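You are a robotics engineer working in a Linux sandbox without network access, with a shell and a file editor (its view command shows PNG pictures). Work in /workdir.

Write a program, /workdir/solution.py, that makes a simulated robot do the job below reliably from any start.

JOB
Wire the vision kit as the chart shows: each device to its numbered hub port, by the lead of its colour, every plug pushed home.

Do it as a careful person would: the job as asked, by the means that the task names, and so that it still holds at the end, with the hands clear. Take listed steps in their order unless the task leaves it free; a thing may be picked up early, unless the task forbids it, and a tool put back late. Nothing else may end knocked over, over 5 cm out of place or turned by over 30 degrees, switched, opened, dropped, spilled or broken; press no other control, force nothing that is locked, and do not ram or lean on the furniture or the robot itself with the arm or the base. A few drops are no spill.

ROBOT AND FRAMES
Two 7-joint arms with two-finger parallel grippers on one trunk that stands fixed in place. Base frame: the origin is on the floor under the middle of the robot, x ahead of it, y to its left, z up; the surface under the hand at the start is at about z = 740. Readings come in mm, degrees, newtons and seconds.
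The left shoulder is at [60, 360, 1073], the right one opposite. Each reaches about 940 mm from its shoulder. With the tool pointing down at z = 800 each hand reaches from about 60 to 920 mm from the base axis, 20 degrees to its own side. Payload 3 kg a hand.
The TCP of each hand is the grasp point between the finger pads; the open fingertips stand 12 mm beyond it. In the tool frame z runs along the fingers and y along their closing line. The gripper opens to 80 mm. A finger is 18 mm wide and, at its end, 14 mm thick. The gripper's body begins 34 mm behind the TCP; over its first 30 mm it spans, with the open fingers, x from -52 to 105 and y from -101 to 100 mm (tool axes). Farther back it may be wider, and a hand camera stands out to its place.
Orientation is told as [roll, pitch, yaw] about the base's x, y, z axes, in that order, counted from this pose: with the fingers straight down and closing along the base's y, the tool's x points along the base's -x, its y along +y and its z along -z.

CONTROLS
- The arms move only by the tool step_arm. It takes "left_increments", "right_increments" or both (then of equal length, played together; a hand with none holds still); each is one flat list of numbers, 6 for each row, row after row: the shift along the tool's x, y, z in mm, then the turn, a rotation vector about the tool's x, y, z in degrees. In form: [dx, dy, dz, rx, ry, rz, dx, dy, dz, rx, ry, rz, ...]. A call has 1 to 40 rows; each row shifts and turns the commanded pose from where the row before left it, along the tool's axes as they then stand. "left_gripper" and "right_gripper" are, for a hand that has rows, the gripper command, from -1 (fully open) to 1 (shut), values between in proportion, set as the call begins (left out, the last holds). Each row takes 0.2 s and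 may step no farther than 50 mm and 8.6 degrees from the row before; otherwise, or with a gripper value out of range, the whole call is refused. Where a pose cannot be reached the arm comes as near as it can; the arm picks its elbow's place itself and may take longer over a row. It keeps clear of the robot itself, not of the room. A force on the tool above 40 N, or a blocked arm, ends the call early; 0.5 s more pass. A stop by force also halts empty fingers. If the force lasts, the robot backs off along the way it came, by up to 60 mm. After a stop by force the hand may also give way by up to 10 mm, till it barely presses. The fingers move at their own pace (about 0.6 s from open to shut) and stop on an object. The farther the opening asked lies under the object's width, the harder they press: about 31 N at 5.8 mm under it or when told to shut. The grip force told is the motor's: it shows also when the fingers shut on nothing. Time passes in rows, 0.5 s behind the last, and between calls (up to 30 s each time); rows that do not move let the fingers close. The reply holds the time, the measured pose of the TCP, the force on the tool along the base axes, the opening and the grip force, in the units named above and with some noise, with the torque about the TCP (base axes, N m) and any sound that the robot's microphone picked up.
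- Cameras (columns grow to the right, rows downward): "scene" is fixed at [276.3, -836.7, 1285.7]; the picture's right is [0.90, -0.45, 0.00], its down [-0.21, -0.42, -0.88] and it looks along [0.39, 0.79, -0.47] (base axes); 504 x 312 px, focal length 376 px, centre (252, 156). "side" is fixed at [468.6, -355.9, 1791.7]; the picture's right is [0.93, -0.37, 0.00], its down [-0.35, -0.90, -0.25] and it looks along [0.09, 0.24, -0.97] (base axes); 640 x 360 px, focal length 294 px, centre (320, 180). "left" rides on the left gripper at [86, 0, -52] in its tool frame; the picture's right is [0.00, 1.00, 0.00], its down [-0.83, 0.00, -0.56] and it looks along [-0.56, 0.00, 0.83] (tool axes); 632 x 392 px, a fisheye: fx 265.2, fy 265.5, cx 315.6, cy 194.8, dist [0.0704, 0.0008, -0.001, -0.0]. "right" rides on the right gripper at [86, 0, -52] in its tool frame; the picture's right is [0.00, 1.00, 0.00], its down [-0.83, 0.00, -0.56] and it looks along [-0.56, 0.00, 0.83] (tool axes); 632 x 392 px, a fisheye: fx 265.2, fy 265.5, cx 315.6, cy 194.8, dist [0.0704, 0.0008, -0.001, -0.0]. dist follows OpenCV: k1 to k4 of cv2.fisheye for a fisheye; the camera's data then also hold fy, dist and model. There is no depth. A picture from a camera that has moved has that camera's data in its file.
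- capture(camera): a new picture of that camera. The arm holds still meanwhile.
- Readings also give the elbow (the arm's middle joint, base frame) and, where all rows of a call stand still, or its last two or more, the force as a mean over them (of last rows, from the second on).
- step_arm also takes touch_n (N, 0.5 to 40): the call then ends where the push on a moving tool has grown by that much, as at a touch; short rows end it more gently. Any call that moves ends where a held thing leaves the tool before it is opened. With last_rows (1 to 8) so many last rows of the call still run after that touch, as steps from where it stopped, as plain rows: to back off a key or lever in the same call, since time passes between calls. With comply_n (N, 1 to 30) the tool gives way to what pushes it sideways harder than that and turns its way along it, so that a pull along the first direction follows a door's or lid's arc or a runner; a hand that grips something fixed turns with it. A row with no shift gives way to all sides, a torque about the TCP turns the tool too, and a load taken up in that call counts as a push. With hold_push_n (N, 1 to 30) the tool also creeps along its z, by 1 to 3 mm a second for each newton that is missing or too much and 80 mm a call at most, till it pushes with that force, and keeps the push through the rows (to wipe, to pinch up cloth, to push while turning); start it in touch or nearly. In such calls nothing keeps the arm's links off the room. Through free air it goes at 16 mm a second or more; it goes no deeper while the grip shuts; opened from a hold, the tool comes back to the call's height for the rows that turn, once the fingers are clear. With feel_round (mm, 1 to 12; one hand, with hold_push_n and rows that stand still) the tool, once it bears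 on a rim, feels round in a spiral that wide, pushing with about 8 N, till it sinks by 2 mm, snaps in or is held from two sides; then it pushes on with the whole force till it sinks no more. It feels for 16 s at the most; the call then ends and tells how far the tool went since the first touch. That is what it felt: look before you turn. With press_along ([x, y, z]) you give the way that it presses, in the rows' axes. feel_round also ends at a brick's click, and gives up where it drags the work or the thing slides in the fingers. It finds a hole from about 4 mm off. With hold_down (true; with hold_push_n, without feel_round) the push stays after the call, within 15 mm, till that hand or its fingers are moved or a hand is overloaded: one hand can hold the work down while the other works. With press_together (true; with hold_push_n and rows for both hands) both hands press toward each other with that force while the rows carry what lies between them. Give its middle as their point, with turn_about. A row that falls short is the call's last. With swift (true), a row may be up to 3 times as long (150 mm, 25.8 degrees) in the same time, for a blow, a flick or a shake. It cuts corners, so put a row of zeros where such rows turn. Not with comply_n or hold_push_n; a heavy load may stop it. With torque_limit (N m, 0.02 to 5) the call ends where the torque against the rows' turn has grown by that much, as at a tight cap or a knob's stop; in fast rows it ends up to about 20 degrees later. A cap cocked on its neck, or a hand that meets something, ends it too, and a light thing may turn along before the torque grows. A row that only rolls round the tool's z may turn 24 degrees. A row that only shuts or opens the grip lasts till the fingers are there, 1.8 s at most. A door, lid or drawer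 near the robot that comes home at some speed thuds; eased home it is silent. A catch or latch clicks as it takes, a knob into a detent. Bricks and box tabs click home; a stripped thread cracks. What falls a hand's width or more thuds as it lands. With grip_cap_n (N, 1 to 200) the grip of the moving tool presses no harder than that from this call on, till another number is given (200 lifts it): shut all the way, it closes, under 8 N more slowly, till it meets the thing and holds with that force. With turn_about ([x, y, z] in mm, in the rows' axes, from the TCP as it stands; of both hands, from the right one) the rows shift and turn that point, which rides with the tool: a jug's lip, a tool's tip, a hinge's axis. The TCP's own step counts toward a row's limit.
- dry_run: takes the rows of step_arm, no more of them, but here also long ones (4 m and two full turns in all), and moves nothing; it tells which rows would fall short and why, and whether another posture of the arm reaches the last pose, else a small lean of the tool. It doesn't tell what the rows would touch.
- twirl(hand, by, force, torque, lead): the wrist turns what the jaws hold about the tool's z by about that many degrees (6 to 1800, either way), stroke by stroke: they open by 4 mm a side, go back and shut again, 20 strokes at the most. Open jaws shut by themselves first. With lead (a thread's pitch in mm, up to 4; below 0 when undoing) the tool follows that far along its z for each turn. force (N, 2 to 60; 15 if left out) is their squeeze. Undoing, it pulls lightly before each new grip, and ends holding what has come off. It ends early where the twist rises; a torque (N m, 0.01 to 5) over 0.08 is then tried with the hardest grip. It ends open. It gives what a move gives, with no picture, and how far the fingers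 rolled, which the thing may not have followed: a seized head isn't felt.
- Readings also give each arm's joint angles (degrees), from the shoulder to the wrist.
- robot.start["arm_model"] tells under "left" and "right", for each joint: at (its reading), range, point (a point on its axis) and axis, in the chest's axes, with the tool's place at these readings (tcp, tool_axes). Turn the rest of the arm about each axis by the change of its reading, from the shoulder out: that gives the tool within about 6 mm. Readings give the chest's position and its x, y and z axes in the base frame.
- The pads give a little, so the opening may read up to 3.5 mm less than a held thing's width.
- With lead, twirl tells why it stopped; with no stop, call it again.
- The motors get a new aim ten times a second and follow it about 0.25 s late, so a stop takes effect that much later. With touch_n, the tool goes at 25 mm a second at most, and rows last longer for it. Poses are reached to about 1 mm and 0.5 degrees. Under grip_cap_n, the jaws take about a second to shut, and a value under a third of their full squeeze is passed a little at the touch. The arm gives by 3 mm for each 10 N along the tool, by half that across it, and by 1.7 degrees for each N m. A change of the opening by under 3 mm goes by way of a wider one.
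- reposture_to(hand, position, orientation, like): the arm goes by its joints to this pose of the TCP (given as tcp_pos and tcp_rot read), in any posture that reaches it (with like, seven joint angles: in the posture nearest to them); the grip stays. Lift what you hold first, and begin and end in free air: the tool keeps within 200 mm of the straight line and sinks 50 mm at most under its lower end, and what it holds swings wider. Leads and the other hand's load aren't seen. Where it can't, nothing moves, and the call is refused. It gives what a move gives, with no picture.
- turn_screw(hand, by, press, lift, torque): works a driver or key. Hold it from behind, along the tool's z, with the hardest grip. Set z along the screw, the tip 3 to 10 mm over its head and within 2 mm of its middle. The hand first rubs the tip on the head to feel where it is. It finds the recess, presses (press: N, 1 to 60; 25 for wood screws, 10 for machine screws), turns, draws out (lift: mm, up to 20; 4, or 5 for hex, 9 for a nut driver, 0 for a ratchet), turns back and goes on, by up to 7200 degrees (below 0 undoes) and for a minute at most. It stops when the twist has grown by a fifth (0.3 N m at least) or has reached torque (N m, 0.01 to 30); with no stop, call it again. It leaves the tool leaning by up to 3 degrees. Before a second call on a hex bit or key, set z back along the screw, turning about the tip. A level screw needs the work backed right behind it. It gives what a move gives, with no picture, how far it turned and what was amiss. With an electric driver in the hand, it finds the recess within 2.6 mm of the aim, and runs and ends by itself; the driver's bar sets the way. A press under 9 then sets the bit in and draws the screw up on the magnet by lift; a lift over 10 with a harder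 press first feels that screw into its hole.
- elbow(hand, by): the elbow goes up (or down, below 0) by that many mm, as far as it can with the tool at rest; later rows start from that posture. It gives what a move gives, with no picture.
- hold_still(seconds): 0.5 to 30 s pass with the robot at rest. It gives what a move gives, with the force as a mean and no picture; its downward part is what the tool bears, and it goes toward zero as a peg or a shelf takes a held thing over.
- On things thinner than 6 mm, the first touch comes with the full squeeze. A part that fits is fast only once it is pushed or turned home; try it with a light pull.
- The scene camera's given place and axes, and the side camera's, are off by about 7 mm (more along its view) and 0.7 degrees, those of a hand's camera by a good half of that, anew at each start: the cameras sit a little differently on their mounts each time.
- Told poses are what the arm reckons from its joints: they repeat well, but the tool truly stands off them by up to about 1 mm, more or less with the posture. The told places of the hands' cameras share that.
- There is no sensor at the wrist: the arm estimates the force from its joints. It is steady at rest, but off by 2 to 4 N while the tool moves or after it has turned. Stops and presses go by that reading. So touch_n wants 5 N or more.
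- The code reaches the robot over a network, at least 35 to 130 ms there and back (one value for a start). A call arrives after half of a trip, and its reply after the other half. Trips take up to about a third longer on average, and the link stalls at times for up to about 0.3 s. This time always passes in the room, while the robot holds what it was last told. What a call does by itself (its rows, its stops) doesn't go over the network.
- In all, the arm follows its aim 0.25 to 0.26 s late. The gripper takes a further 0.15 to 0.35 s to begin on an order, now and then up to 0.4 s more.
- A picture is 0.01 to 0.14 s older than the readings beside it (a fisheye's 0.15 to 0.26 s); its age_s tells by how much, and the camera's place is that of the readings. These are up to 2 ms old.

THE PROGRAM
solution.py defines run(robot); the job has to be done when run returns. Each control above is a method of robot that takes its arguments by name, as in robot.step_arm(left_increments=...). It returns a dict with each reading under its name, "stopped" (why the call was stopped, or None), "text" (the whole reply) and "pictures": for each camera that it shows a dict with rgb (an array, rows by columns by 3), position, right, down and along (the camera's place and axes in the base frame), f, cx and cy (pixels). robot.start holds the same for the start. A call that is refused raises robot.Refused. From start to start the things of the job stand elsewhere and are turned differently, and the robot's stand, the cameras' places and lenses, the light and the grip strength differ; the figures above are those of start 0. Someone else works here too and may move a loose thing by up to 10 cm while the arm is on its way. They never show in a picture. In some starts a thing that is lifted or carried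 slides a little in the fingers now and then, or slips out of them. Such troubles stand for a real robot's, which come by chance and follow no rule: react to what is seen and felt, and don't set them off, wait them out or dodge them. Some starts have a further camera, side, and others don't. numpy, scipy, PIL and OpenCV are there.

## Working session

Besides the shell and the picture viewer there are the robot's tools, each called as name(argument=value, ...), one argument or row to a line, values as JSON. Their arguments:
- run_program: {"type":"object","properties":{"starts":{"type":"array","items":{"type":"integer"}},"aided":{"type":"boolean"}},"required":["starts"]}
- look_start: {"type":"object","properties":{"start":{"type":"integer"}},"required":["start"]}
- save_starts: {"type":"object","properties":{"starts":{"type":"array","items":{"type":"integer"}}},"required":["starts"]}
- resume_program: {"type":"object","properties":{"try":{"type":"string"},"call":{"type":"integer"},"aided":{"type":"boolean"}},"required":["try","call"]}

Start 0 reads:
time_s: 0.0
left_tcp_pos: [505.6, 159.2, 1113.6]
left_tcp_rot: [0.0, 0.0, 0.0]
left_force: [0.0, 0.0, 0.0]
left_ft_torque: [0.0, 0.0, 0.0]
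left_gripper_width: 80.1
left_finger_force: 0.1
left_joint angles: [17.8, -11.9, 6.0, 125.5, 1.3, 66.3, 23.2]
left_elbow: [72.0, 346.9, 1399.0]
right_tcp_pos: [516.7, -351.1, 1117.5]
right_tcp_rot: [0.0, 0.0, 0.0]
right_force: [0.0, 0.0, 0.0]
right_ft_torque: [0.0, 0.0, 0.0]
right_gripper_width: 80.1
right_finger_force: 0.1
right_joint angles: [2.0, -17.6, -0.8, 130.7, -0.3, 66.9, 1.3]
right_elbow: [43.1, -362.1, 1399.0]
chest position: [-0.1, -0.1, 1073.2]
chest axes: [[1.0, 0.0, 0.0], [0.0, 1.0, 0.0], [0.0, 0.0, 1.0]]
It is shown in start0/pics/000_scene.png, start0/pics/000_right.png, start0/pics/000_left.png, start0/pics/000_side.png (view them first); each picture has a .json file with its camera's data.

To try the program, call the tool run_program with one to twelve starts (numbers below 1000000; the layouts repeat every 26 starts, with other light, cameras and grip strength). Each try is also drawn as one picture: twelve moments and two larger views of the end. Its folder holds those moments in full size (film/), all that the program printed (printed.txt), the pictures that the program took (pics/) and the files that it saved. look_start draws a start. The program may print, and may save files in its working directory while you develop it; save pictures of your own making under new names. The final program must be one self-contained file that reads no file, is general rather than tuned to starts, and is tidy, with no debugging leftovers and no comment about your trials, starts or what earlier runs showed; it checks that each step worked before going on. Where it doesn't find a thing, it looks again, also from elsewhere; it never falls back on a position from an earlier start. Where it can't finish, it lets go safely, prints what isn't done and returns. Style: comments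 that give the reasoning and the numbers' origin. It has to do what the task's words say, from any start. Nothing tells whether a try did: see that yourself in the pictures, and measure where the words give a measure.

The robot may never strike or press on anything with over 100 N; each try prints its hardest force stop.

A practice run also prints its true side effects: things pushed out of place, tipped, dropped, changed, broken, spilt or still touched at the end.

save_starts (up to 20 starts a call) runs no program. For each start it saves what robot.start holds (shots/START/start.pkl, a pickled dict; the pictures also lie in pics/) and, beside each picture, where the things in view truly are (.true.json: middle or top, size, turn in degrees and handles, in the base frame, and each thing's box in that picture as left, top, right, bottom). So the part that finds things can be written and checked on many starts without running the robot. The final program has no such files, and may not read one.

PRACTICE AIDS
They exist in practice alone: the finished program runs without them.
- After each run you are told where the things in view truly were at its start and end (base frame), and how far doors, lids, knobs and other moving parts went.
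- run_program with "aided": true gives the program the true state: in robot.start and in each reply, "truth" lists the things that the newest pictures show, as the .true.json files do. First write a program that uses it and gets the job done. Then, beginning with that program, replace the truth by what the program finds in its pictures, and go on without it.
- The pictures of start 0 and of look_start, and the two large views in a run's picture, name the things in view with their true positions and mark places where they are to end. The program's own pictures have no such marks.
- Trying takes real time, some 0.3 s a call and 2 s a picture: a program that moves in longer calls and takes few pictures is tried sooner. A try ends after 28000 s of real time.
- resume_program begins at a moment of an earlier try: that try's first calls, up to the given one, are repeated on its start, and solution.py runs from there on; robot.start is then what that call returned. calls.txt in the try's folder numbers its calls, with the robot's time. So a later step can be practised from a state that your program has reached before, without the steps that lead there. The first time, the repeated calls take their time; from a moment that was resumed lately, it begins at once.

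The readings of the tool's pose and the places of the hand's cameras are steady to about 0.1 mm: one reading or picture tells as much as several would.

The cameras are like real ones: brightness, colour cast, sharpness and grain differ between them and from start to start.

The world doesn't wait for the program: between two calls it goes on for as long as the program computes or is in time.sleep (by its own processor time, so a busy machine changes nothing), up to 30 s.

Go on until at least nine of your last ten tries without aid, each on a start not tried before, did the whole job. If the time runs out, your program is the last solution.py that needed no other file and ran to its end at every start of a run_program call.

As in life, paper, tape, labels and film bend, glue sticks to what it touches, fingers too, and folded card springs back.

```bash
cd /workdir; ls -laR . | head -60; cat start0/pics/*.json; nproc; free -g; python3 -c "import cv2,scipy,numpy;print(cv2.__version__,scipy.__version__,numpy.__version__)"; pip list 2>/dev/null
```

```text
.:
total 16
drwxr-xr-x  4 agent agent 4096 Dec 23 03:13 .
drwxr-xr-x 22 root  root  4096 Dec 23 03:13 ..
drwxr-xr-x  2 agent agent 4096 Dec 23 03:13 pics
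drwxr-xr-x  3 agent agent 4096 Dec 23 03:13 start0

./pics:
total 8
drwxr-xr-x 2 agent agent 4096 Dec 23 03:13 .
drwxr-xr-x 4 agent agent 4096 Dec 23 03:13 ..

./start0:
total 12
drwxr-xr-x 3 agent agent 4096 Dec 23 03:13 .
drwxr-xr-x 4 agent agent 4096 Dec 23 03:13 ..
drwxr-xr-x 2 agent agent 4096 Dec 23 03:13 pics

./start0/pics:
total 1204
drwxr-xr-x 2 agent agent   4096 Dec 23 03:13 .
drwxr-xr-x 3 agent agent   4096 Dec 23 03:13 ..
-rw-r--r-- 1 agent agent    265 Jan  1  1970 000_left.json
-rw-r--r-- 1 agent agent 352717 Jan  1  1970 000_left.png
-rw-r--r-- 1 agent agent    268 Jan  1  1970 000_right.json
-rw-r--r-- 1 agent agent 286509 Jan  1  1970 000_right.png
-rw-r--r-- 1 agent agent    196 Jan  1  1970 000_scene.json
-rw-r--r-- 1 agent agent 240195 Jan  1  1970 000_scene.png
-rw-r--r-- 1 agent agent    196 Jan  1  1970 000_side.json
-rw-r--r-- 1 agent agent 319564 Jan  1  1970 000_side.png
{"position": [418.5, 159.6, 1165.8], "right": [0.0007, 1.0, 0.001], "down": [0.8269, -0.0011, 0.5623], "along": [0.5623, 0.0005, -0.8269], "f": 265.2, "cx": 315.6, "cy": 194.8, "fy": 265.5, "dist": [0.0704, 0.0008, -0.001, -0.0], "model": "fisheye", "age_s": 0.184}{"position": [429.4, -351.6, 1169.4], "right": [0.0007, 1.0, 0.0001], "down": [0.8268, -0.0006, 0.5625], "along": [0.5625, -0.0003, -0.8268], "f": 265.2, "cx": 315.6, "cy": 194.8, "fy": 265.5, "dist": [0.0704, 0.0008, -0.001, -0.0], "model": "fisheye", "age_s": 0.175}{"position": [276.3, -836.7, 1285.7], "right": [0.8954, -0.4452, 0.0], "down": [-0.2106, -0.4235, -0.8811], "along": [0.3922, 0.7889, -0.473], "f": 376.3, "cx": 252.0, "cy": 156.0, "age_s": 0.048}{"position": [468.6, -355.9, 1791.7], "right": [0.9307, -0.3658, 0.0], "down": [-0.3539, -0.9004, -0.253], "along": [0.0926, 0.2355, -0.9675], "f": 294.5, "cx":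 320.0, "cy": 180.0, "age_s": 0.038}2
               total        used        free      shared  buff/cache   available
Mem:               3           0           3           0           0           3
Swap:              0           0           0
4.12.0 1.16.1 2.3.5
```

View /workdir/start0/pics/000_scene.png

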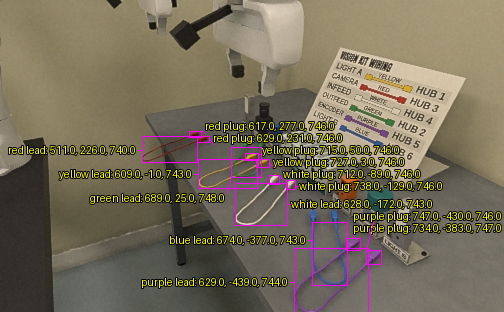

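View /workdir/start0/pics/000_right.png

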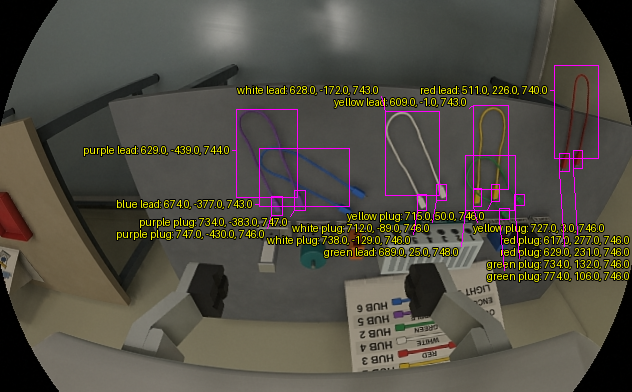

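View /workdir/start0/pics/000_left.png

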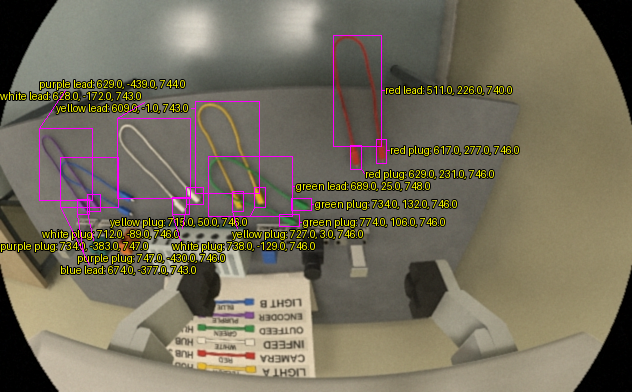

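View /workdir/start0/pics/000_side.png

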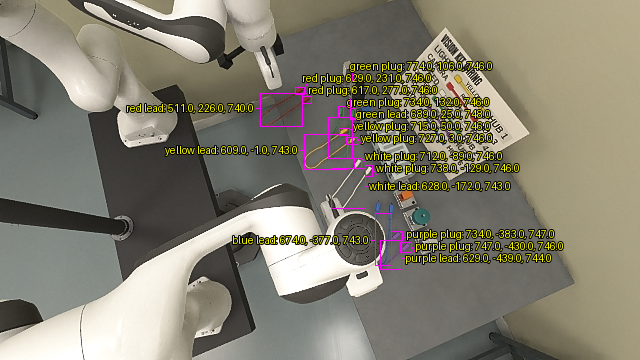

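save_starts(
  starts=[0,1,2,3,4,5,6,7,8,9,10,11,12,13,14,15,16,17,18,19],
)

```text
shots/0: start.pkl, pics/000_scene.true.json, pics/000_right.true.json, pics/000_left.true.json, pics/000_side.true.json
shots/1: start.pkl, pics/000_scene.true.json, pics/000_right.true.json, pics/000_left.true.json, pics/000_side.true.json
shots/2: start.pkl, pics/000_scene.true.json, pics/000_right.true.json, pics/000_left.true.json, pics/000_side.true.json
shots/3: start.pkl, pics/000_scene.true.json, pics/000_right.true.json, pics/000_left.true.json, pics/000_side.true.json
shots/4: start.pkl, pics/000_scene.true.json, pics/000_right.true.json, pics/000_left.true.json, pics/000_side.true.json
shots/5: start.pkl, pics/000_scene.true.json, pics/000_right.true.json, pics/000_left.true.json, pics/000_side.true.json
shots/6: start.pkl, pics/000_scene.true.json, pics/000_right.true.json, pics/000_left.true.json, pics/000_side.true.json
shots/7: start.pkl, pics/000_scene.true.json, pics/000_right.true.json, pics/000_left.true.json, pics/000_side.true.json
shots/8: start.pkl, pics/000_scene.true.json, pics/000_right.true.json, pics/000_left.true.json, pics/000_side.true.json
shots/9: start.pkl, pics/000_scene.true.json, pics/000_right.true.json, pics/000_left.true.json, pics/000_side.true.json
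shots/10: start.pkl, pics/000_scene.true.json, pics/000_right.true.json, pics/000_left.true.json, pics/000_side.true.json
shots/11: start.pkl, pics/000_scene.true.json, pics/000_right.true.json, pics/000_left.true.json, pics/000_side.true.json
shots/12: start.pkl, pics/000_scene.true.json, pics/000_right.true.json, pics/000_left.true.json, pics/000_side.true.json
shots/13: start.pkl, pics/000_scene.true.json, pics/000_right.true.json, pics/000_left.true.json, pics/000_side.true.json
shots/14: start.pkl, pics/000_scene.true.json, pics/000_right.true.json, pics/000_left.true.json, pics/000_side.true.json
shots/15: start.pkl, pics/000_scene.true.json, pics/000_right.true.json, pics/000_left.true.json, pics/000_side.true.json
shots/16: start.pkl, pics/000_scene.true.json, pics/000_right.true.json, pics/000_left.true.json, pics/000_side.true.json
shots/17: start.pkl, pics/000_scene.true.json, pics/000_right.true.json, pics/000_left.true.json, pics/000_side.true.json
shots/18: start.pkl, pics/000_scene.true.json, pics/000_right.true.json, pics/000_left.true.json, pics/000_side.true.json
shots/19: start.pkl, pics/000_scene.true.json, pics/000_right.true.json, pics/000_left.true.json, pics/000_side.true.json
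```

save_starts(
  starts=[20,21,22,23,24,25,26,27],
)

```text
shots/20: start.pkl, pics/000_scene.true.json, pics/000_right.true.json, pics/000_left.true.json, pics/000_side.true.json
shots/21: start.pkl, pics/000_scene.true.json, pics/000_right.true.json, pics/000_left.true.json, pics/000_side.true.json
shots/22: start.pkl, pics/000_scene.true.json, pics/000_right.true.json, pics/000_left.true.json, pics/000_side.true.json
shots/23: start.pkl, pics/000_scene.true.json, pics/000_right.true.json, pics/000_left.true.json, pics/000_side.true.json
shots/24: start.pkl, pics/000_scene.true.json, pics/000_right.true.json, pics/000_left.true.json, pics/000_side.true.json
shots/25: start.pkl, pics/000_scene.true.json, pics/000_right.true.json, pics/000_left.true.json, pics/000_side.true.json
shots/26: start.pkl, pics/000_scene.true.json, pics/000_right.true.json, pics/000_left.true.json, pics/000_side.true.json
shots/27: start.pkl, pics/000_scene.true.json, pics/000_right.true.json, pics/000_left.true.json, pics/000_side.true.json
```

```bash
cd /workdir; ls shots/0 shots/0/pics; for c in scene right left side; do echo $c; cat shots/0/pics/000_$c.true.json; echo; done; python3 -c "
import pickle
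d=pickle.load(open('shots/0/start.pkl','rb'))
for k,v in d.items():
    if k!='pictures': print(k,v)
for k,v in d['pictures'].items():
    print(k,{a:(b if a!='rgb' else b.shape) for a,b in v.items()})
"; python3 --version; python3 -m pip list 2>/dev/null; fc-list | head -30; which gcc g++ cc
```

```text
shots/0:
pics
start.pkl

shots/0/pics:
000_left.json
000_left.png
000_left.true.json
000_right.json
000_right.png
000_right.true.json
000_scene.json
000_scene.png
000_scene.true.json
000_side.json
000_side.png
000_side.true.json
scene
{"time_s": 0.0, "things": [{"name": "yellow lead", "centre": [609.0, -1.0, 743.0], "corners": [[694.0, 45.0, 746.0], [535.0, -1.0, 742.0], [542.0, -40.0, 742.0], [706.0, -2.0, 746.0]], "top_z": 746.0, "box": [198, 159, 257, 188]}, {"name": "yellow plug", "centre": [715.0, 50.0, 746.0], "size": [13.0, 13.0, 48.0], "yaw": -76.0, "tilt": 90, "foot_top_z": [740.0, 753.0], "box": [245, 153, 258, 160]}, {"name": "yellow plug", "centre": [727.0, 3.0, 746.0], "size": [13.0, 13.0, 48.0], "yaw": -76.0, "tilt": 90, "foot_top_z": [740.0, 753.0], "box": [256, 159, 269, 167]}, {"name": "red lead", "centre": [511.0, 226.0, 740.0], "corners": [[596.0, 272.0, 746.0], [430.0, 220.0, 731.0], [437.0, 192.0, 732.0], [608.0, 226.0, 746.0]], "top_z": 746.0, "box": [142, 136, 197, 162]}, {"name": "red plug", "centre": [617.0, 277.0, 746.0], "size": [13.0, 13.0, 48.0], "yaw": -76.0, "tilt": 90, "foot_top_z": [740.0, 753.0], "box": [189, 131, 201, 137]}, {"name": "red plug", "centre": [629.0, 231.0, 746.0], "size": [13.0, 13.0, 48.0], "yaw": -76.0, "tilt": 90, "foot_top_z": [740.0, 753.0], "box": [197, 136, 209, 142]}, {"name": "white lead", "centre": [628.0, -172.0, 743.0], "corners": [[694.0, -101.0, 746.0], [553.0, -198.0, 742.0], [578.0, -226.0, 742.0], [720.0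, -141.0, 746.0]], "top_z": 746.0, "box": [235, 183, 287, 225]}, {"name": "white plug", "centre": [712.0, -89.0, 746.0], "size": [13.0, 13.0, 48.0], "yaw": -57.0, "tilt": 90, "foot_top_z": [740.0, 753.0], "box": [269, 175, 279, 184]}, {"name": "white plug", "centre": [738.0, -129.0, 746.0], "size": [13.0, 13.0, 48.0], "yaw": -57.0, "tilt": 90, "foot_top_z": [740.0, 753.0], "box": [286, 180, 295, 189]}, {"name": "green lead", "centre": [689.0, 25.0, 748.0], "corners": [[722.0, 114.0, 746.0], [629.0, -16.0, 746.0], [672.0, -43.0, 749.0], [762.0, 87.0, 746.0]], "top_z": 755.0, "box": [231, 147, 261, 177]}, {"name": "green plug", "centre": [734.0, 132.0, 746.0], "size": [13.0, 13.0, 48.0], "yaw": -33.0, "tilt": 90, "foot_top_z": [740.0, 753.0]}, {"name": "green plug", "centre": [774.0, 106.0, 746.0], "size": [13.0, 13.0, 48.0], "yaw": -33.0, "tilt": 90, "foot_top_z": [740.0, 753.0]}, {"name": "purple lead", "centre": [629.0, -439.0, 744.0], "corners": [[713.0, -389.0, 747.0], [554.0, -445.0, 743.0], [564.0, -481.0, 742.0], [726.0, -436.0, 747.0]], "top_z": 747.0, "box": [294, 248, 368, 312]}, {"name": "purple plug", "centre": [734.0, -383.0, 747.0], "size": [13.0, 13.0, 48.0], "yaw": -75.0, "tilt": 89, "foot_top_z": [740.0, 754.0], "box": [346, 238, 360, 250]}, {"name": "purple plug", "centre": [747.0, -430.0, 746.0], "size": [13.0, 13.0, 48.0], "yaw": -72.0, "tilt": 90, "foot_top_z": [740.0, 753.0], "box": [366, 250, 381, 264]}, {"name": "blue lead", "centre": [674.0, -377.0, 743.0], "corners": [[702.0, -285.0, 746.0], [623.0, -432.0, 742.0], [655.0, -452.0, 742.0], [745.0, -309.0, 746.0]], "top_z": 746.0, "box": [312, 222, 347, 285]}]}
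right
{"time_s": 0.0, "things": [{"name": "yellow lead", "centre": [609.0, -1.0, 743.0], "corners": [[694.0, 45.0, 746.0], [535.0, -1.0, 742.0], [542.0, -40.0, 742.0], [706.0, -2.0, 746.0]], "top_z": 746.0, "box": [473, 105, 508, 189]}, {"name": "yellow plug", "centre": [715.0, 50.0, 746.0], "size": [13.0, 13.0, 48.0], "yaw": -76.0, "tilt": 90, "foot_top_z": [740.0, 753.0], "box": [491, 184, 499, 201]}, {"name": "yellow plug", "centre": [727.0, 3.0, 746.0], "size": [13.0, 13.0, 48.0], "yaw": -76.0, "tilt": 90, "foot_top_z": [740.0, 753.0], "box": [473, 188, 481, 206]}, {"name": "red lead", "centre": [511.0, 226.0, 740.0], "corners": [[596.0, 272.0, 746.0], [430.0, 220.0, 731.0], [437.0, 192.0, 732.0], [608.0, 226.0, 746.0]], "top_z": 746.0, "box": [554, 65, 598, 158]}, {"name": "red plug", "centre": [617.0, 277.0, 746.0], "size": [13.0, 13.0, 48.0], "yaw": -76.0, "tilt": 90, "foot_top_z": [740.0, 753.0], "box": [573, 150, 582, 168]}, {"name": "red plug", "centre": [629.0, 231.0, 746.0], "size": [13.0, 13.0, 48.0], "yaw": -76.0, "tilt": 90, "foot_top_z": [740.0, 753.0], "box": [559, 153, 569, 171]}, {"name": "white lead", "centre": [628.0, -172.0, 743.0], "corners": [[694.0, -101.0, 746.0], [553.0, -198.0, 742.0], [578.0, -226.0, 742.0], [720.0, -141.0, 746.0]], "top_z": 746.0, "box": [385, 111, 439, 195]}, {"name": "white plug", "centre": [712.0, -89.0, 746.0], "size": [13.0, 13.0, 48.0], "yaw": -57.0, "tilt": 90, "foot_top_z": [740.0, 753.0], "box": [436, 184, 446, 200]}, {"name": "white plug", "centre": [738.0, -129.0, 746.0], "size": [13.0, 13.0, 48.0], "yaw": -57.0, "tilt": 90, "foot_top_z": [740.0, 753.0], "box": [417, 194, 426, 210]}, {"name": "green lead", "centre": [689.0, 25.0, 748.0], "corners": [[722.0, 114.0, 746.0], [629.0, -16.0, 746.0], [672.0, -43.0, 749.0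], [762.0, 87.0, 746.0]], "top_z": 755.0, "box": [465, 155, 515, 210]}, {"name": "green plug", "centre": [734.0, 132.0, 746.0], "size": [13.0, 13.0, 48.0], "yaw": -33.0, "tilt": 90, "foot_top_z": [740.0, 753.0], "box": [514, 194, 524, 205]}, {"name": "green plug", "centre": [774.0, 106.0, 746.0], "size": [13.0, 13.0, 48.0], "yaw": -33.0, "tilt": 90, "foot_top_z": [740.0, 753.0], "box": [499, 208, 509, 219]}, {"name": "purple lead", "centre": [629.0, -439.0, 744.0], "corners": [[713.0, -389.0, 747.0], [554.0, -445.0, 743.0], [564.0, -481.0, 742.0], [726.0, -436.0, 747.0]], "top_z": 747.0, "box": [236, 109, 297, 197]}, {"name": "purple plug", "centre": [734.0, -383.0, 747.0], "size": [13.0, 13.0, 48.0], "yaw": -75.0, "tilt": 89, "foot_top_z": [740.0, 754.0], "box": [294, 190, 305, 210]}, {"name": "purple plug", "centre": [747.0, -430.0, 746.0], "size": [13.0, 13.0, 48.0], "yaw": -72.0, "tilt": 90, "foot_top_z": [740.0, 753.0], "box": [271, 196, 282, 215]}, {"name": "blue lead", "centre": [674.0, -377.0, 743.0], "corners": [[702.0, -285.0, 746.0], [623.0, -432.0, 742.0], [655.0, -452.0, 742.0], [745.0, -309.0, 746.0]], "top_z": 746.0, "box": [259, 148, 349, 206]}]}
left
{"time_s": 0.0, "things": [{"name": "yellow lead", "centre": [609.0, -1.0, 743.0], "corners": [[694.0, 45.0, 746.0], [535.0, -1.0, 742.0], [542.0, -40.0, 742.0], [706.0, -2.0, 746.0]], "top_z": 746.0, "box": [195, 101, 259, 193]}, {"name": "yellow plug", "centre": [715.0, 50.0, 746.0], "size": [13.0, 13.0, 48.0], "yaw": -76.0, "tilt": 90, "foot_top_z": [740.0, 753.0], "box": [254, 187, 265, 207]}, {"name": "yellow plug", "centre": [727.0, 3.0, 746.0], "size": [13.0, 13.0, 48.0], "yaw": -76.0, "tilt": 90, "foot_top_z": [740.0, 753.0], "box": [232, 191, 243, 211]}, {"name": "red lead", "centre": [511.0, 226.0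, 740.0], "corners": [[596.0, 272.0, 746.0], [430.0, 220.0, 731.0], [437.0, 192.0, 732.0], [608.0, 226.0, 746.0]], "top_z": 746.0, "box": [333, 35, 381, 146]}, {"name": "red plug", "centre": [617.0, 277.0, 746.0], "size": [13.0, 13.0, 48.0], "yaw": -76.0, "tilt": 90, "foot_top_z": [740.0, 753.0], "box": [376, 139, 386, 163]}, {"name": "red plug", "centre": [629.0, 231.0, 746.0], "size": [13.0, 13.0, 48.0], "yaw": -76.0, "tilt": 90, "foot_top_z": [740.0, 753.0], "box": [350, 145, 361, 169]}, {"name": "white lead", "centre": [628.0, -172.0, 743.0], "corners": [[694.0, -101.0, 746.0], [553.0, -198.0, 742.0], [578.0, -226.0, 742.0], [720.0, -141.0, 746.0]], "top_z": 746.0, "box": [117, 118, 190, 198]}, {"name": "white plug", "centre": [712.0, -89.0, 746.0], "size": [13.0, 13.0, 48.0], "yaw": -57.0, "tilt": 90, "foot_top_z": [740.0, 753.0], "box": [186, 187, 203, 204]}, {"name": "white plug", "centre": [738.0, -129.0, 746.0], "size": [13.0, 13.0, 48.0], "yaw": -57.0, "tilt": 90, "foot_top_z": [740.0, 753.0], "box": [172, 197, 189, 214]}, {"name": "green lead", "centre": [689.0, 25.0, 748.0], "corners": [[722.0, 114.0, 746.0], [629.0, -16.0, 746.0], [672.0, -43.0, 749.0], [762.0, 87.0, 746.0]], "top_z": 755.0, "box": [208, 156, 292, 216]}, {"name": "green plug", "centre": [734.0, 132.0, 746.0], "size": [13.0, 13.0, 48.0], "yaw": -33.0, "tilt": 90, "foot_top_z": [740.0, 753.0], "box": [291, 198, 311, 210]}, {"name": "green plug", "centre": [774.0, 106.0, 746.0], "size": [13.0, 13.0, 48.0], "yaw": -33.0, "tilt": 90, "foot_top_z": [740.0, 753.0], "box": [279, 214, 299, 226]}, {"name": "purple lead", "centre": [629.0, -439.0, 744.0], "corners": [[713.0, -389.0, 747.0], [554.0, -445.0, 743.0], [564.0, -481.0, 742.0], [726.0, -436.0, 747.0]], "top_z": 747.0, "box": [39, 128, 92, 200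]}, {"name": "purple plug", "centre": [734.0, -383.0, 747.0], "size": [13.0, 13.0, 48.0], "yaw": -75.0, "tilt": 89, "foot_top_z": [740.0, 754.0], "box": [87, 194, 100, 211]}, {"name": "purple plug", "centre": [747.0, -430.0, 746.0], "size": [13.0, 13.0, 48.0], "yaw": -72.0, "tilt": 90, "foot_top_z": [740.0, 753.0], "box": [77, 199, 89, 214]}, {"name": "blue lead", "centre": [674.0, -377.0, 743.0], "corners": [[702.0, -285.0, 746.0], [623.0, -432.0, 742.0], [655.0, -452.0, 742.0], [745.0, -309.0, 746.0]], "top_z": 746.0, "box": [60, 157, 118, 207]}]}
side
{"time_s": 0.0, "things": [{"name": "yellow lead", "centre": [609.0, -1.0, 743.0], "corners": [[694.0, 45.0, 746.0], [535.0, -1.0, 742.0], [542.0, -40.0, 742.0], [706.0, -2.0, 746.0]], "top_z": 746.0, "box": [304, 134, 347, 169]}, {"name": "yellow plug", "centre": [715.0, 50.0, 746.0], "size": [13.0, 13.0, 48.0], "yaw": -76.0, "tilt": 90, "foot_top_z": [740.0, 753.0], "box": [339, 128, 349, 135]}, {"name": "yellow plug", "centre": [727.0, 3.0, 746.0], "size": [13.0, 13.0, 48.0], "yaw": -76.0, "tilt": 90, "foot_top_z": [740.0, 753.0], "box": [346, 137, 357, 144]}, {"name": "red lead", "centre": [511.0, 226.0, 740.0], "corners": [[596.0, 272.0, 746.0], [430.0, 220.0, 731.0], [437.0, 192.0, 732.0], [608.0, 226.0, 746.0]], "top_z": 746.0, "box": [260, 93, 302, 126]}, {"name": "red plug", "centre": [617.0, 277.0, 746.0], "size": [13.0, 13.0, 48.0], "yaw": -76.0, "tilt": 90, "foot_top_z": [740.0, 753.0], "box": [295, 87, 304, 94]}, {"name": "red plug", "centre": [629.0, 231.0, 746.0], "size": [13.0, 13.0, 48.0], "yaw": -76.0, "tilt": 90, "foot_top_z": [740.0, 753.0], "box": [302, 96, 311, 103]}, {"name": "white lead", "centre": [628.0, -172.0, 743.0], "corners": [[694.0, -101.0, 746.0], [553.0, -198.0, 742.0], [578.0, -226.0,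 742.0], [720.0, -141.0, 746.0]], "top_z": 746.0, "box": [331, 168, 365, 208]}, {"name": "white plug", "centre": [712.0, -89.0, 746.0], "size": [13.0, 13.0, 48.0], "yaw": -57.0, "tilt": 90, "foot_top_z": [740.0, 753.0], "box": [354, 158, 361, 168]}, {"name": "white plug", "centre": [738.0, -129.0, 746.0], "size": [13.0, 13.0, 48.0], "yaw": -57.0, "tilt": 90, "foot_top_z": [740.0, 753.0], "box": [365, 165, 372, 176]}, {"name": "green lead", "centre": [689.0, 25.0, 748.0], "corners": [[722.0, 114.0, 746.0], [629.0, -16.0, 746.0], [672.0, -43.0, 749.0], [762.0, 87.0, 746.0]], "top_z": 755.0, "box": [328, 117, 352, 158]}, {"name": "green plug", "centre": [734.0, 132.0, 746.0], "size": [13.0, 13.0, 48.0], "yaw": -33.0, "tilt": 90, "foot_top_z": [740.0, 753.0], "box": [338, 106, 343, 117]}, {"name": "green plug", "centre": [774.0, 106.0, 746.0], "size": [13.0, 13.0, 48.0], "yaw": -33.0, "tilt": 90, "foot_top_z": [740.0, 753.0], "box": [350, 108, 355, 119]}, {"name": "purple lead", "centre": [629.0, -439.0, 744.0], "corners": [[713.0, -389.0, 747.0], [554.0, -445.0, 743.0], [564.0, -481.0, 742.0], [726.0, -436.0, 747.0]], "top_z": 747.0, "box": [380, 240, 401, 269]}, {"name": "purple plug", "centre": [734.0, -383.0, 747.0], "size": [13.0, 13.0, 48.0], "yaw": -75.0, "tilt": 89, "foot_top_z": [740.0, 754.0], "box": [391, 231, 402, 240]}, {"name": "purple plug", "centre": [747.0, -430.0, 746.0], "size": [13.0, 13.0, 48.0], "yaw": -72.0, "tilt": 90, "foot_top_z": [740.0, 753.0], "box": [400, 242, 411, 252]}, {"name": "blue lead", "centre": [674.0, -377.0, 743.0], "corners": [[702.0, -285.0, 746.0], [623.0, -432.0, 742.0], [655.0, -452.0, 742.0], [745.0, -309.0, 746.0]], "top_z": 746.0, "box": [375, 213, 391, 265]}]}
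stopped None
text time_s: 0.0
left_tcp_pos: [505.6, 159.2, 1113.6]
left_tcp_rot: [0.0, 0.0, 0.0]
left_force: [0.0, 0.0, 0.0]
left_ft_torque: [0.0, 0.0, 0.0]
left_gripper_width: 80.1
left_finger_force: 0.1
left_joint angles: [17.8, -11.9, 6.0, 125.5, 1.3, 66.3, 23.2]
left_elbow: [72.0, 346.9, 1399.0]
right_tcp_pos: [516.7, -351.1, 1117.5]
right_tcp_rot: [0.0, 0.0, 0.0]
right_force: [0.0, 0.0, 0.0]
right_ft_torque: [0.0, 0.0, 0.0]
right_gripper_width: 80.1
right_finger_force: 0.1
right_joint angles: [2.0, -17.6, -0.8, 130.7, -0.3, 66.9, 1.3]
right_elbow: [43.1, -362.1, 1399.0]
chest position: [-0.1, -0.1, 1073.2]
chest axes: [[1.0, 0.0, 0.0], [0.0, 1.0, 0.0], [0.0, 0.0, 1.0]]
time_s 0.0
left_tcp_pos [505.6, 159.2, 1113.6]
left_tcp_rot [0.0, 0.0, 0.0]
left_force [0.0, 0.0, 0.0]
left_ft_torque [0.0, 0.0, 0.0]
left_gripper_width 80.1
left_finger_force 0.1
left_joint angles [17.8, -11.9, 6.0, 125.5, 1.3, 66.3, 23.2]
left_elbow [72.0, 346.9, 1399.0]
right_tcp_pos [516.7, -351.1, 1117.5]
right_tcp_rot [0.0, 0.0, 0.0]
right_force [0.0, 0.0, 0.0]
right_ft_torque [0.0, 0.0, 0.0]
right_gripper_width 80.1
right_finger_force 0.1
right_joint angles [2.0, -17.6, -0.8, 130.7, -0.3, 66.9, 1.3]
right_elbow [43.1, -362.1, 1399.0]
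chest position [-0.1, -0.1, 1073.2]
chest axes [[1.0, 0.0, 0.0], [0.0, 1.0, 0.0], [0.0, 0.0, 1.0]]
arm_model {'left': {'at': [17.84, -11.9, 6.04, 125.5, 1.32, 66.33, 23.2], 'range': [[-164.0, 164.0], [-99.0, 99.0], [-164.0, 164.0], [6.0, 174.0], [-164.0, 164.0], [-33.0, 179.0], [-209.0, 119.0]], 'point': [[60.0, 360.0, 0.0], [60.0, 360.0, 0.0], [-2.0, 380.0, 309.2], [71.7, 347.1, 326.1], [424.7, 193.7, 247.6], [424.7, 193.7, 247.6], [505.6, 159.1, 140.6]], 'axis': [[0.0, 0.0, -1.0], [0.3063, 0.9519, 0.0], [0.1963, -0.0632, -0.9785], [0.4026, 0.9151, 0.0217], [-0.8419, 0.3609, 0.4013], [0.3942, 0.919, 0.0006], [-0.0004, -0.0005, 1.0]], 'slides': [False, False, False, False, False, False, False], 'tcp': [505.6, 159.1, 40.6], 'tool_axes': [[-1.0, 0.0003, -0.0004], [0.0003, 1.0, 0.0005], [0.0004, 0.0005, -1.0]]}, 'right': {'at': [2.0, -17.61, -0.82, 130.68, -0.26, 66.91, 1.34], 'range': [[-164.0, 164.0], [-99.0, 99.0], [-164.0, 164.0], [6.0, 174.0], [-164.0, 164.0], [-33.0, 179.0], [-209.0, 119.0]], 'point': [[60.0, -360.0, 0.0], [60.0, -360.0, 0.0], [-35.5, -363.3, 301.2], [43.1, -361.8, 326.1], [428.6, -353.2, 251.6], [428.6, -353.2, 251.6], [516.6, -351.2, 144.6]], 'axis': [[0.0, 0.0, 1.0], [-0.0349, 0.9994, 0.0], [-0.3023, -0.0106, 0.9531], [-0.0213, 0.9998, 0.0043], [0.9198, 0.0213, -0.3919], [-0.0231, 0.9997, 0.0001], [0.0003, 0.0001, -1.0]], 'slides': [False, False, False, False, False, False, False], 'tcp': [516.7, -351.2, 44.6], 'tool_axes': [[-1.0, 0.0002, -0.0003], [0.0002, 1.0, 0.0001], [0.0003, 0.0001, -1.0]]}}
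scene {'position': array([ 276.3, -836.7, 1285.7]), 'right': array([ 0.8954, -0.4452,  0.    ]), 'down': array([-0.2106, -0.4235, -0.8811]), 'along': array([ 0.3922,  0.7889, -0.473 ]), 'f': 376.3, 'cx': 252.0, 'cy': 156.0, 'age_s': 0.048, 'rgb': (312, 504, 3)}
right {'position': array([ 429.4, -351.6, 1169.4]), 'right': array([7.e-04, 1.e+00, 1.e-04]), 'down': array([ 8.268e-01, -6.000e-04,  5.625e-01]), 'along': array([ 5.625e-01, -3.000e-04, -8.268e-01]), 'f': 265.2, 'cx': 315.6, 'cy': 194.8, 'fy': 265.5, 'dist': array([ 0.0704,  0.0008, -0.001 , -0.    ]), 'model': 'fisheye', 'age_s': 0.175, 'rgb': (392, 632, 3)}
left {'position': array([ 418.5,  159.6, 1165.8]), 'right': array([7.e-04, 1.e+00, 1.e-03]), 'down': array([ 0.8269, -0.0011,  0.5623]), 'along': array([ 5.623e-01,  5.000e-04, -8.269e-01]), 'f': 265.2, 'cx': 315.6, 'cy': 194.8, 'fy': 265.5, 'dist': array([ 0.0704,  0.0008, -0.001 , -0.    ]), 'model': 'fisheye', 'age_s': 0.184, 'rgb': (392, 632, 3)}
side {'position': array([ 468.6, -355.9, 1791.7]), 'right': array([ 0.9307, -0.3658,  0.    ]), 'down': array([-0.3539, -0.9004, -0.253 ]), 'along': array([ 0.0926,  0.2355, -0.9675]), 'f': 294.5, 'cx': 320.0, 'cy': 180.0, 'age_s': 0.038, 'rgb': (360, 640, 3)}
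Python 3.13.15bash: fc-list: command not found
which: no gcc in (/usr/local/sbin:/usr/local/bin:/usr/sbin:/usr/bin:/sbin:/bin)
which: no g++ in (/usr/local/sbin:/usr/local/bin:/usr/sbin:/usr/bin:/sbin:/bin)
which: no cc in (/usr/local/sbin:/usr/local/bin:/usr/sbin:/usr/bin:/sbin:/bin)
```

```bash
cd /workdir; mkdir -p dev view; cat > dev/mont.py <<'E'
import pickle,sys,cv2,numpy as np
def load(s): return pickle.load(open(f'/workdir/shots/{s}/start.pkl','rb'))
def grid(ims,cols):
    h=max(i.shape[0] for i in ims); w=max(i.shape[1] for i in ims)
    rows=(len(ims)+cols-1)//cols
    out=np.zeros((h*rows,w*cols,3),np.uint8)
    for k,i in enumerate(ims):
        out[k//cols*h:k//cols*h+i.shape[0],k%cols*w:k%cols*w+i.shape[1]]=i
    return out
def save(n,im): cv2.imwrite('/workdir/view/'+n,im[...,::-1] if im.ndim==3 else im)
if __name__=='__main__':
    d=load(0)
    for c in d['pictures']:
        save(f's0_{c}.png',cv2.resize(d['pictures'][c]['rgb'],None,fx=2.5,fy=2.5,interpolation=cv2.INTER_CUBIC))
    for k in range(3):
        ims=[]
        for s in range(k*9,k*9+9):
            im=load(s)['pictures']['scene']['rgb'].copy(); cv2.putText(im,str(s),(5,20),0,0.7,(255,255,0),2); ims.append(im)
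        save(f'scenes{k}.png',grid(ims,3))
E
python3 dev/mont.py
```

```text
(no output)
```

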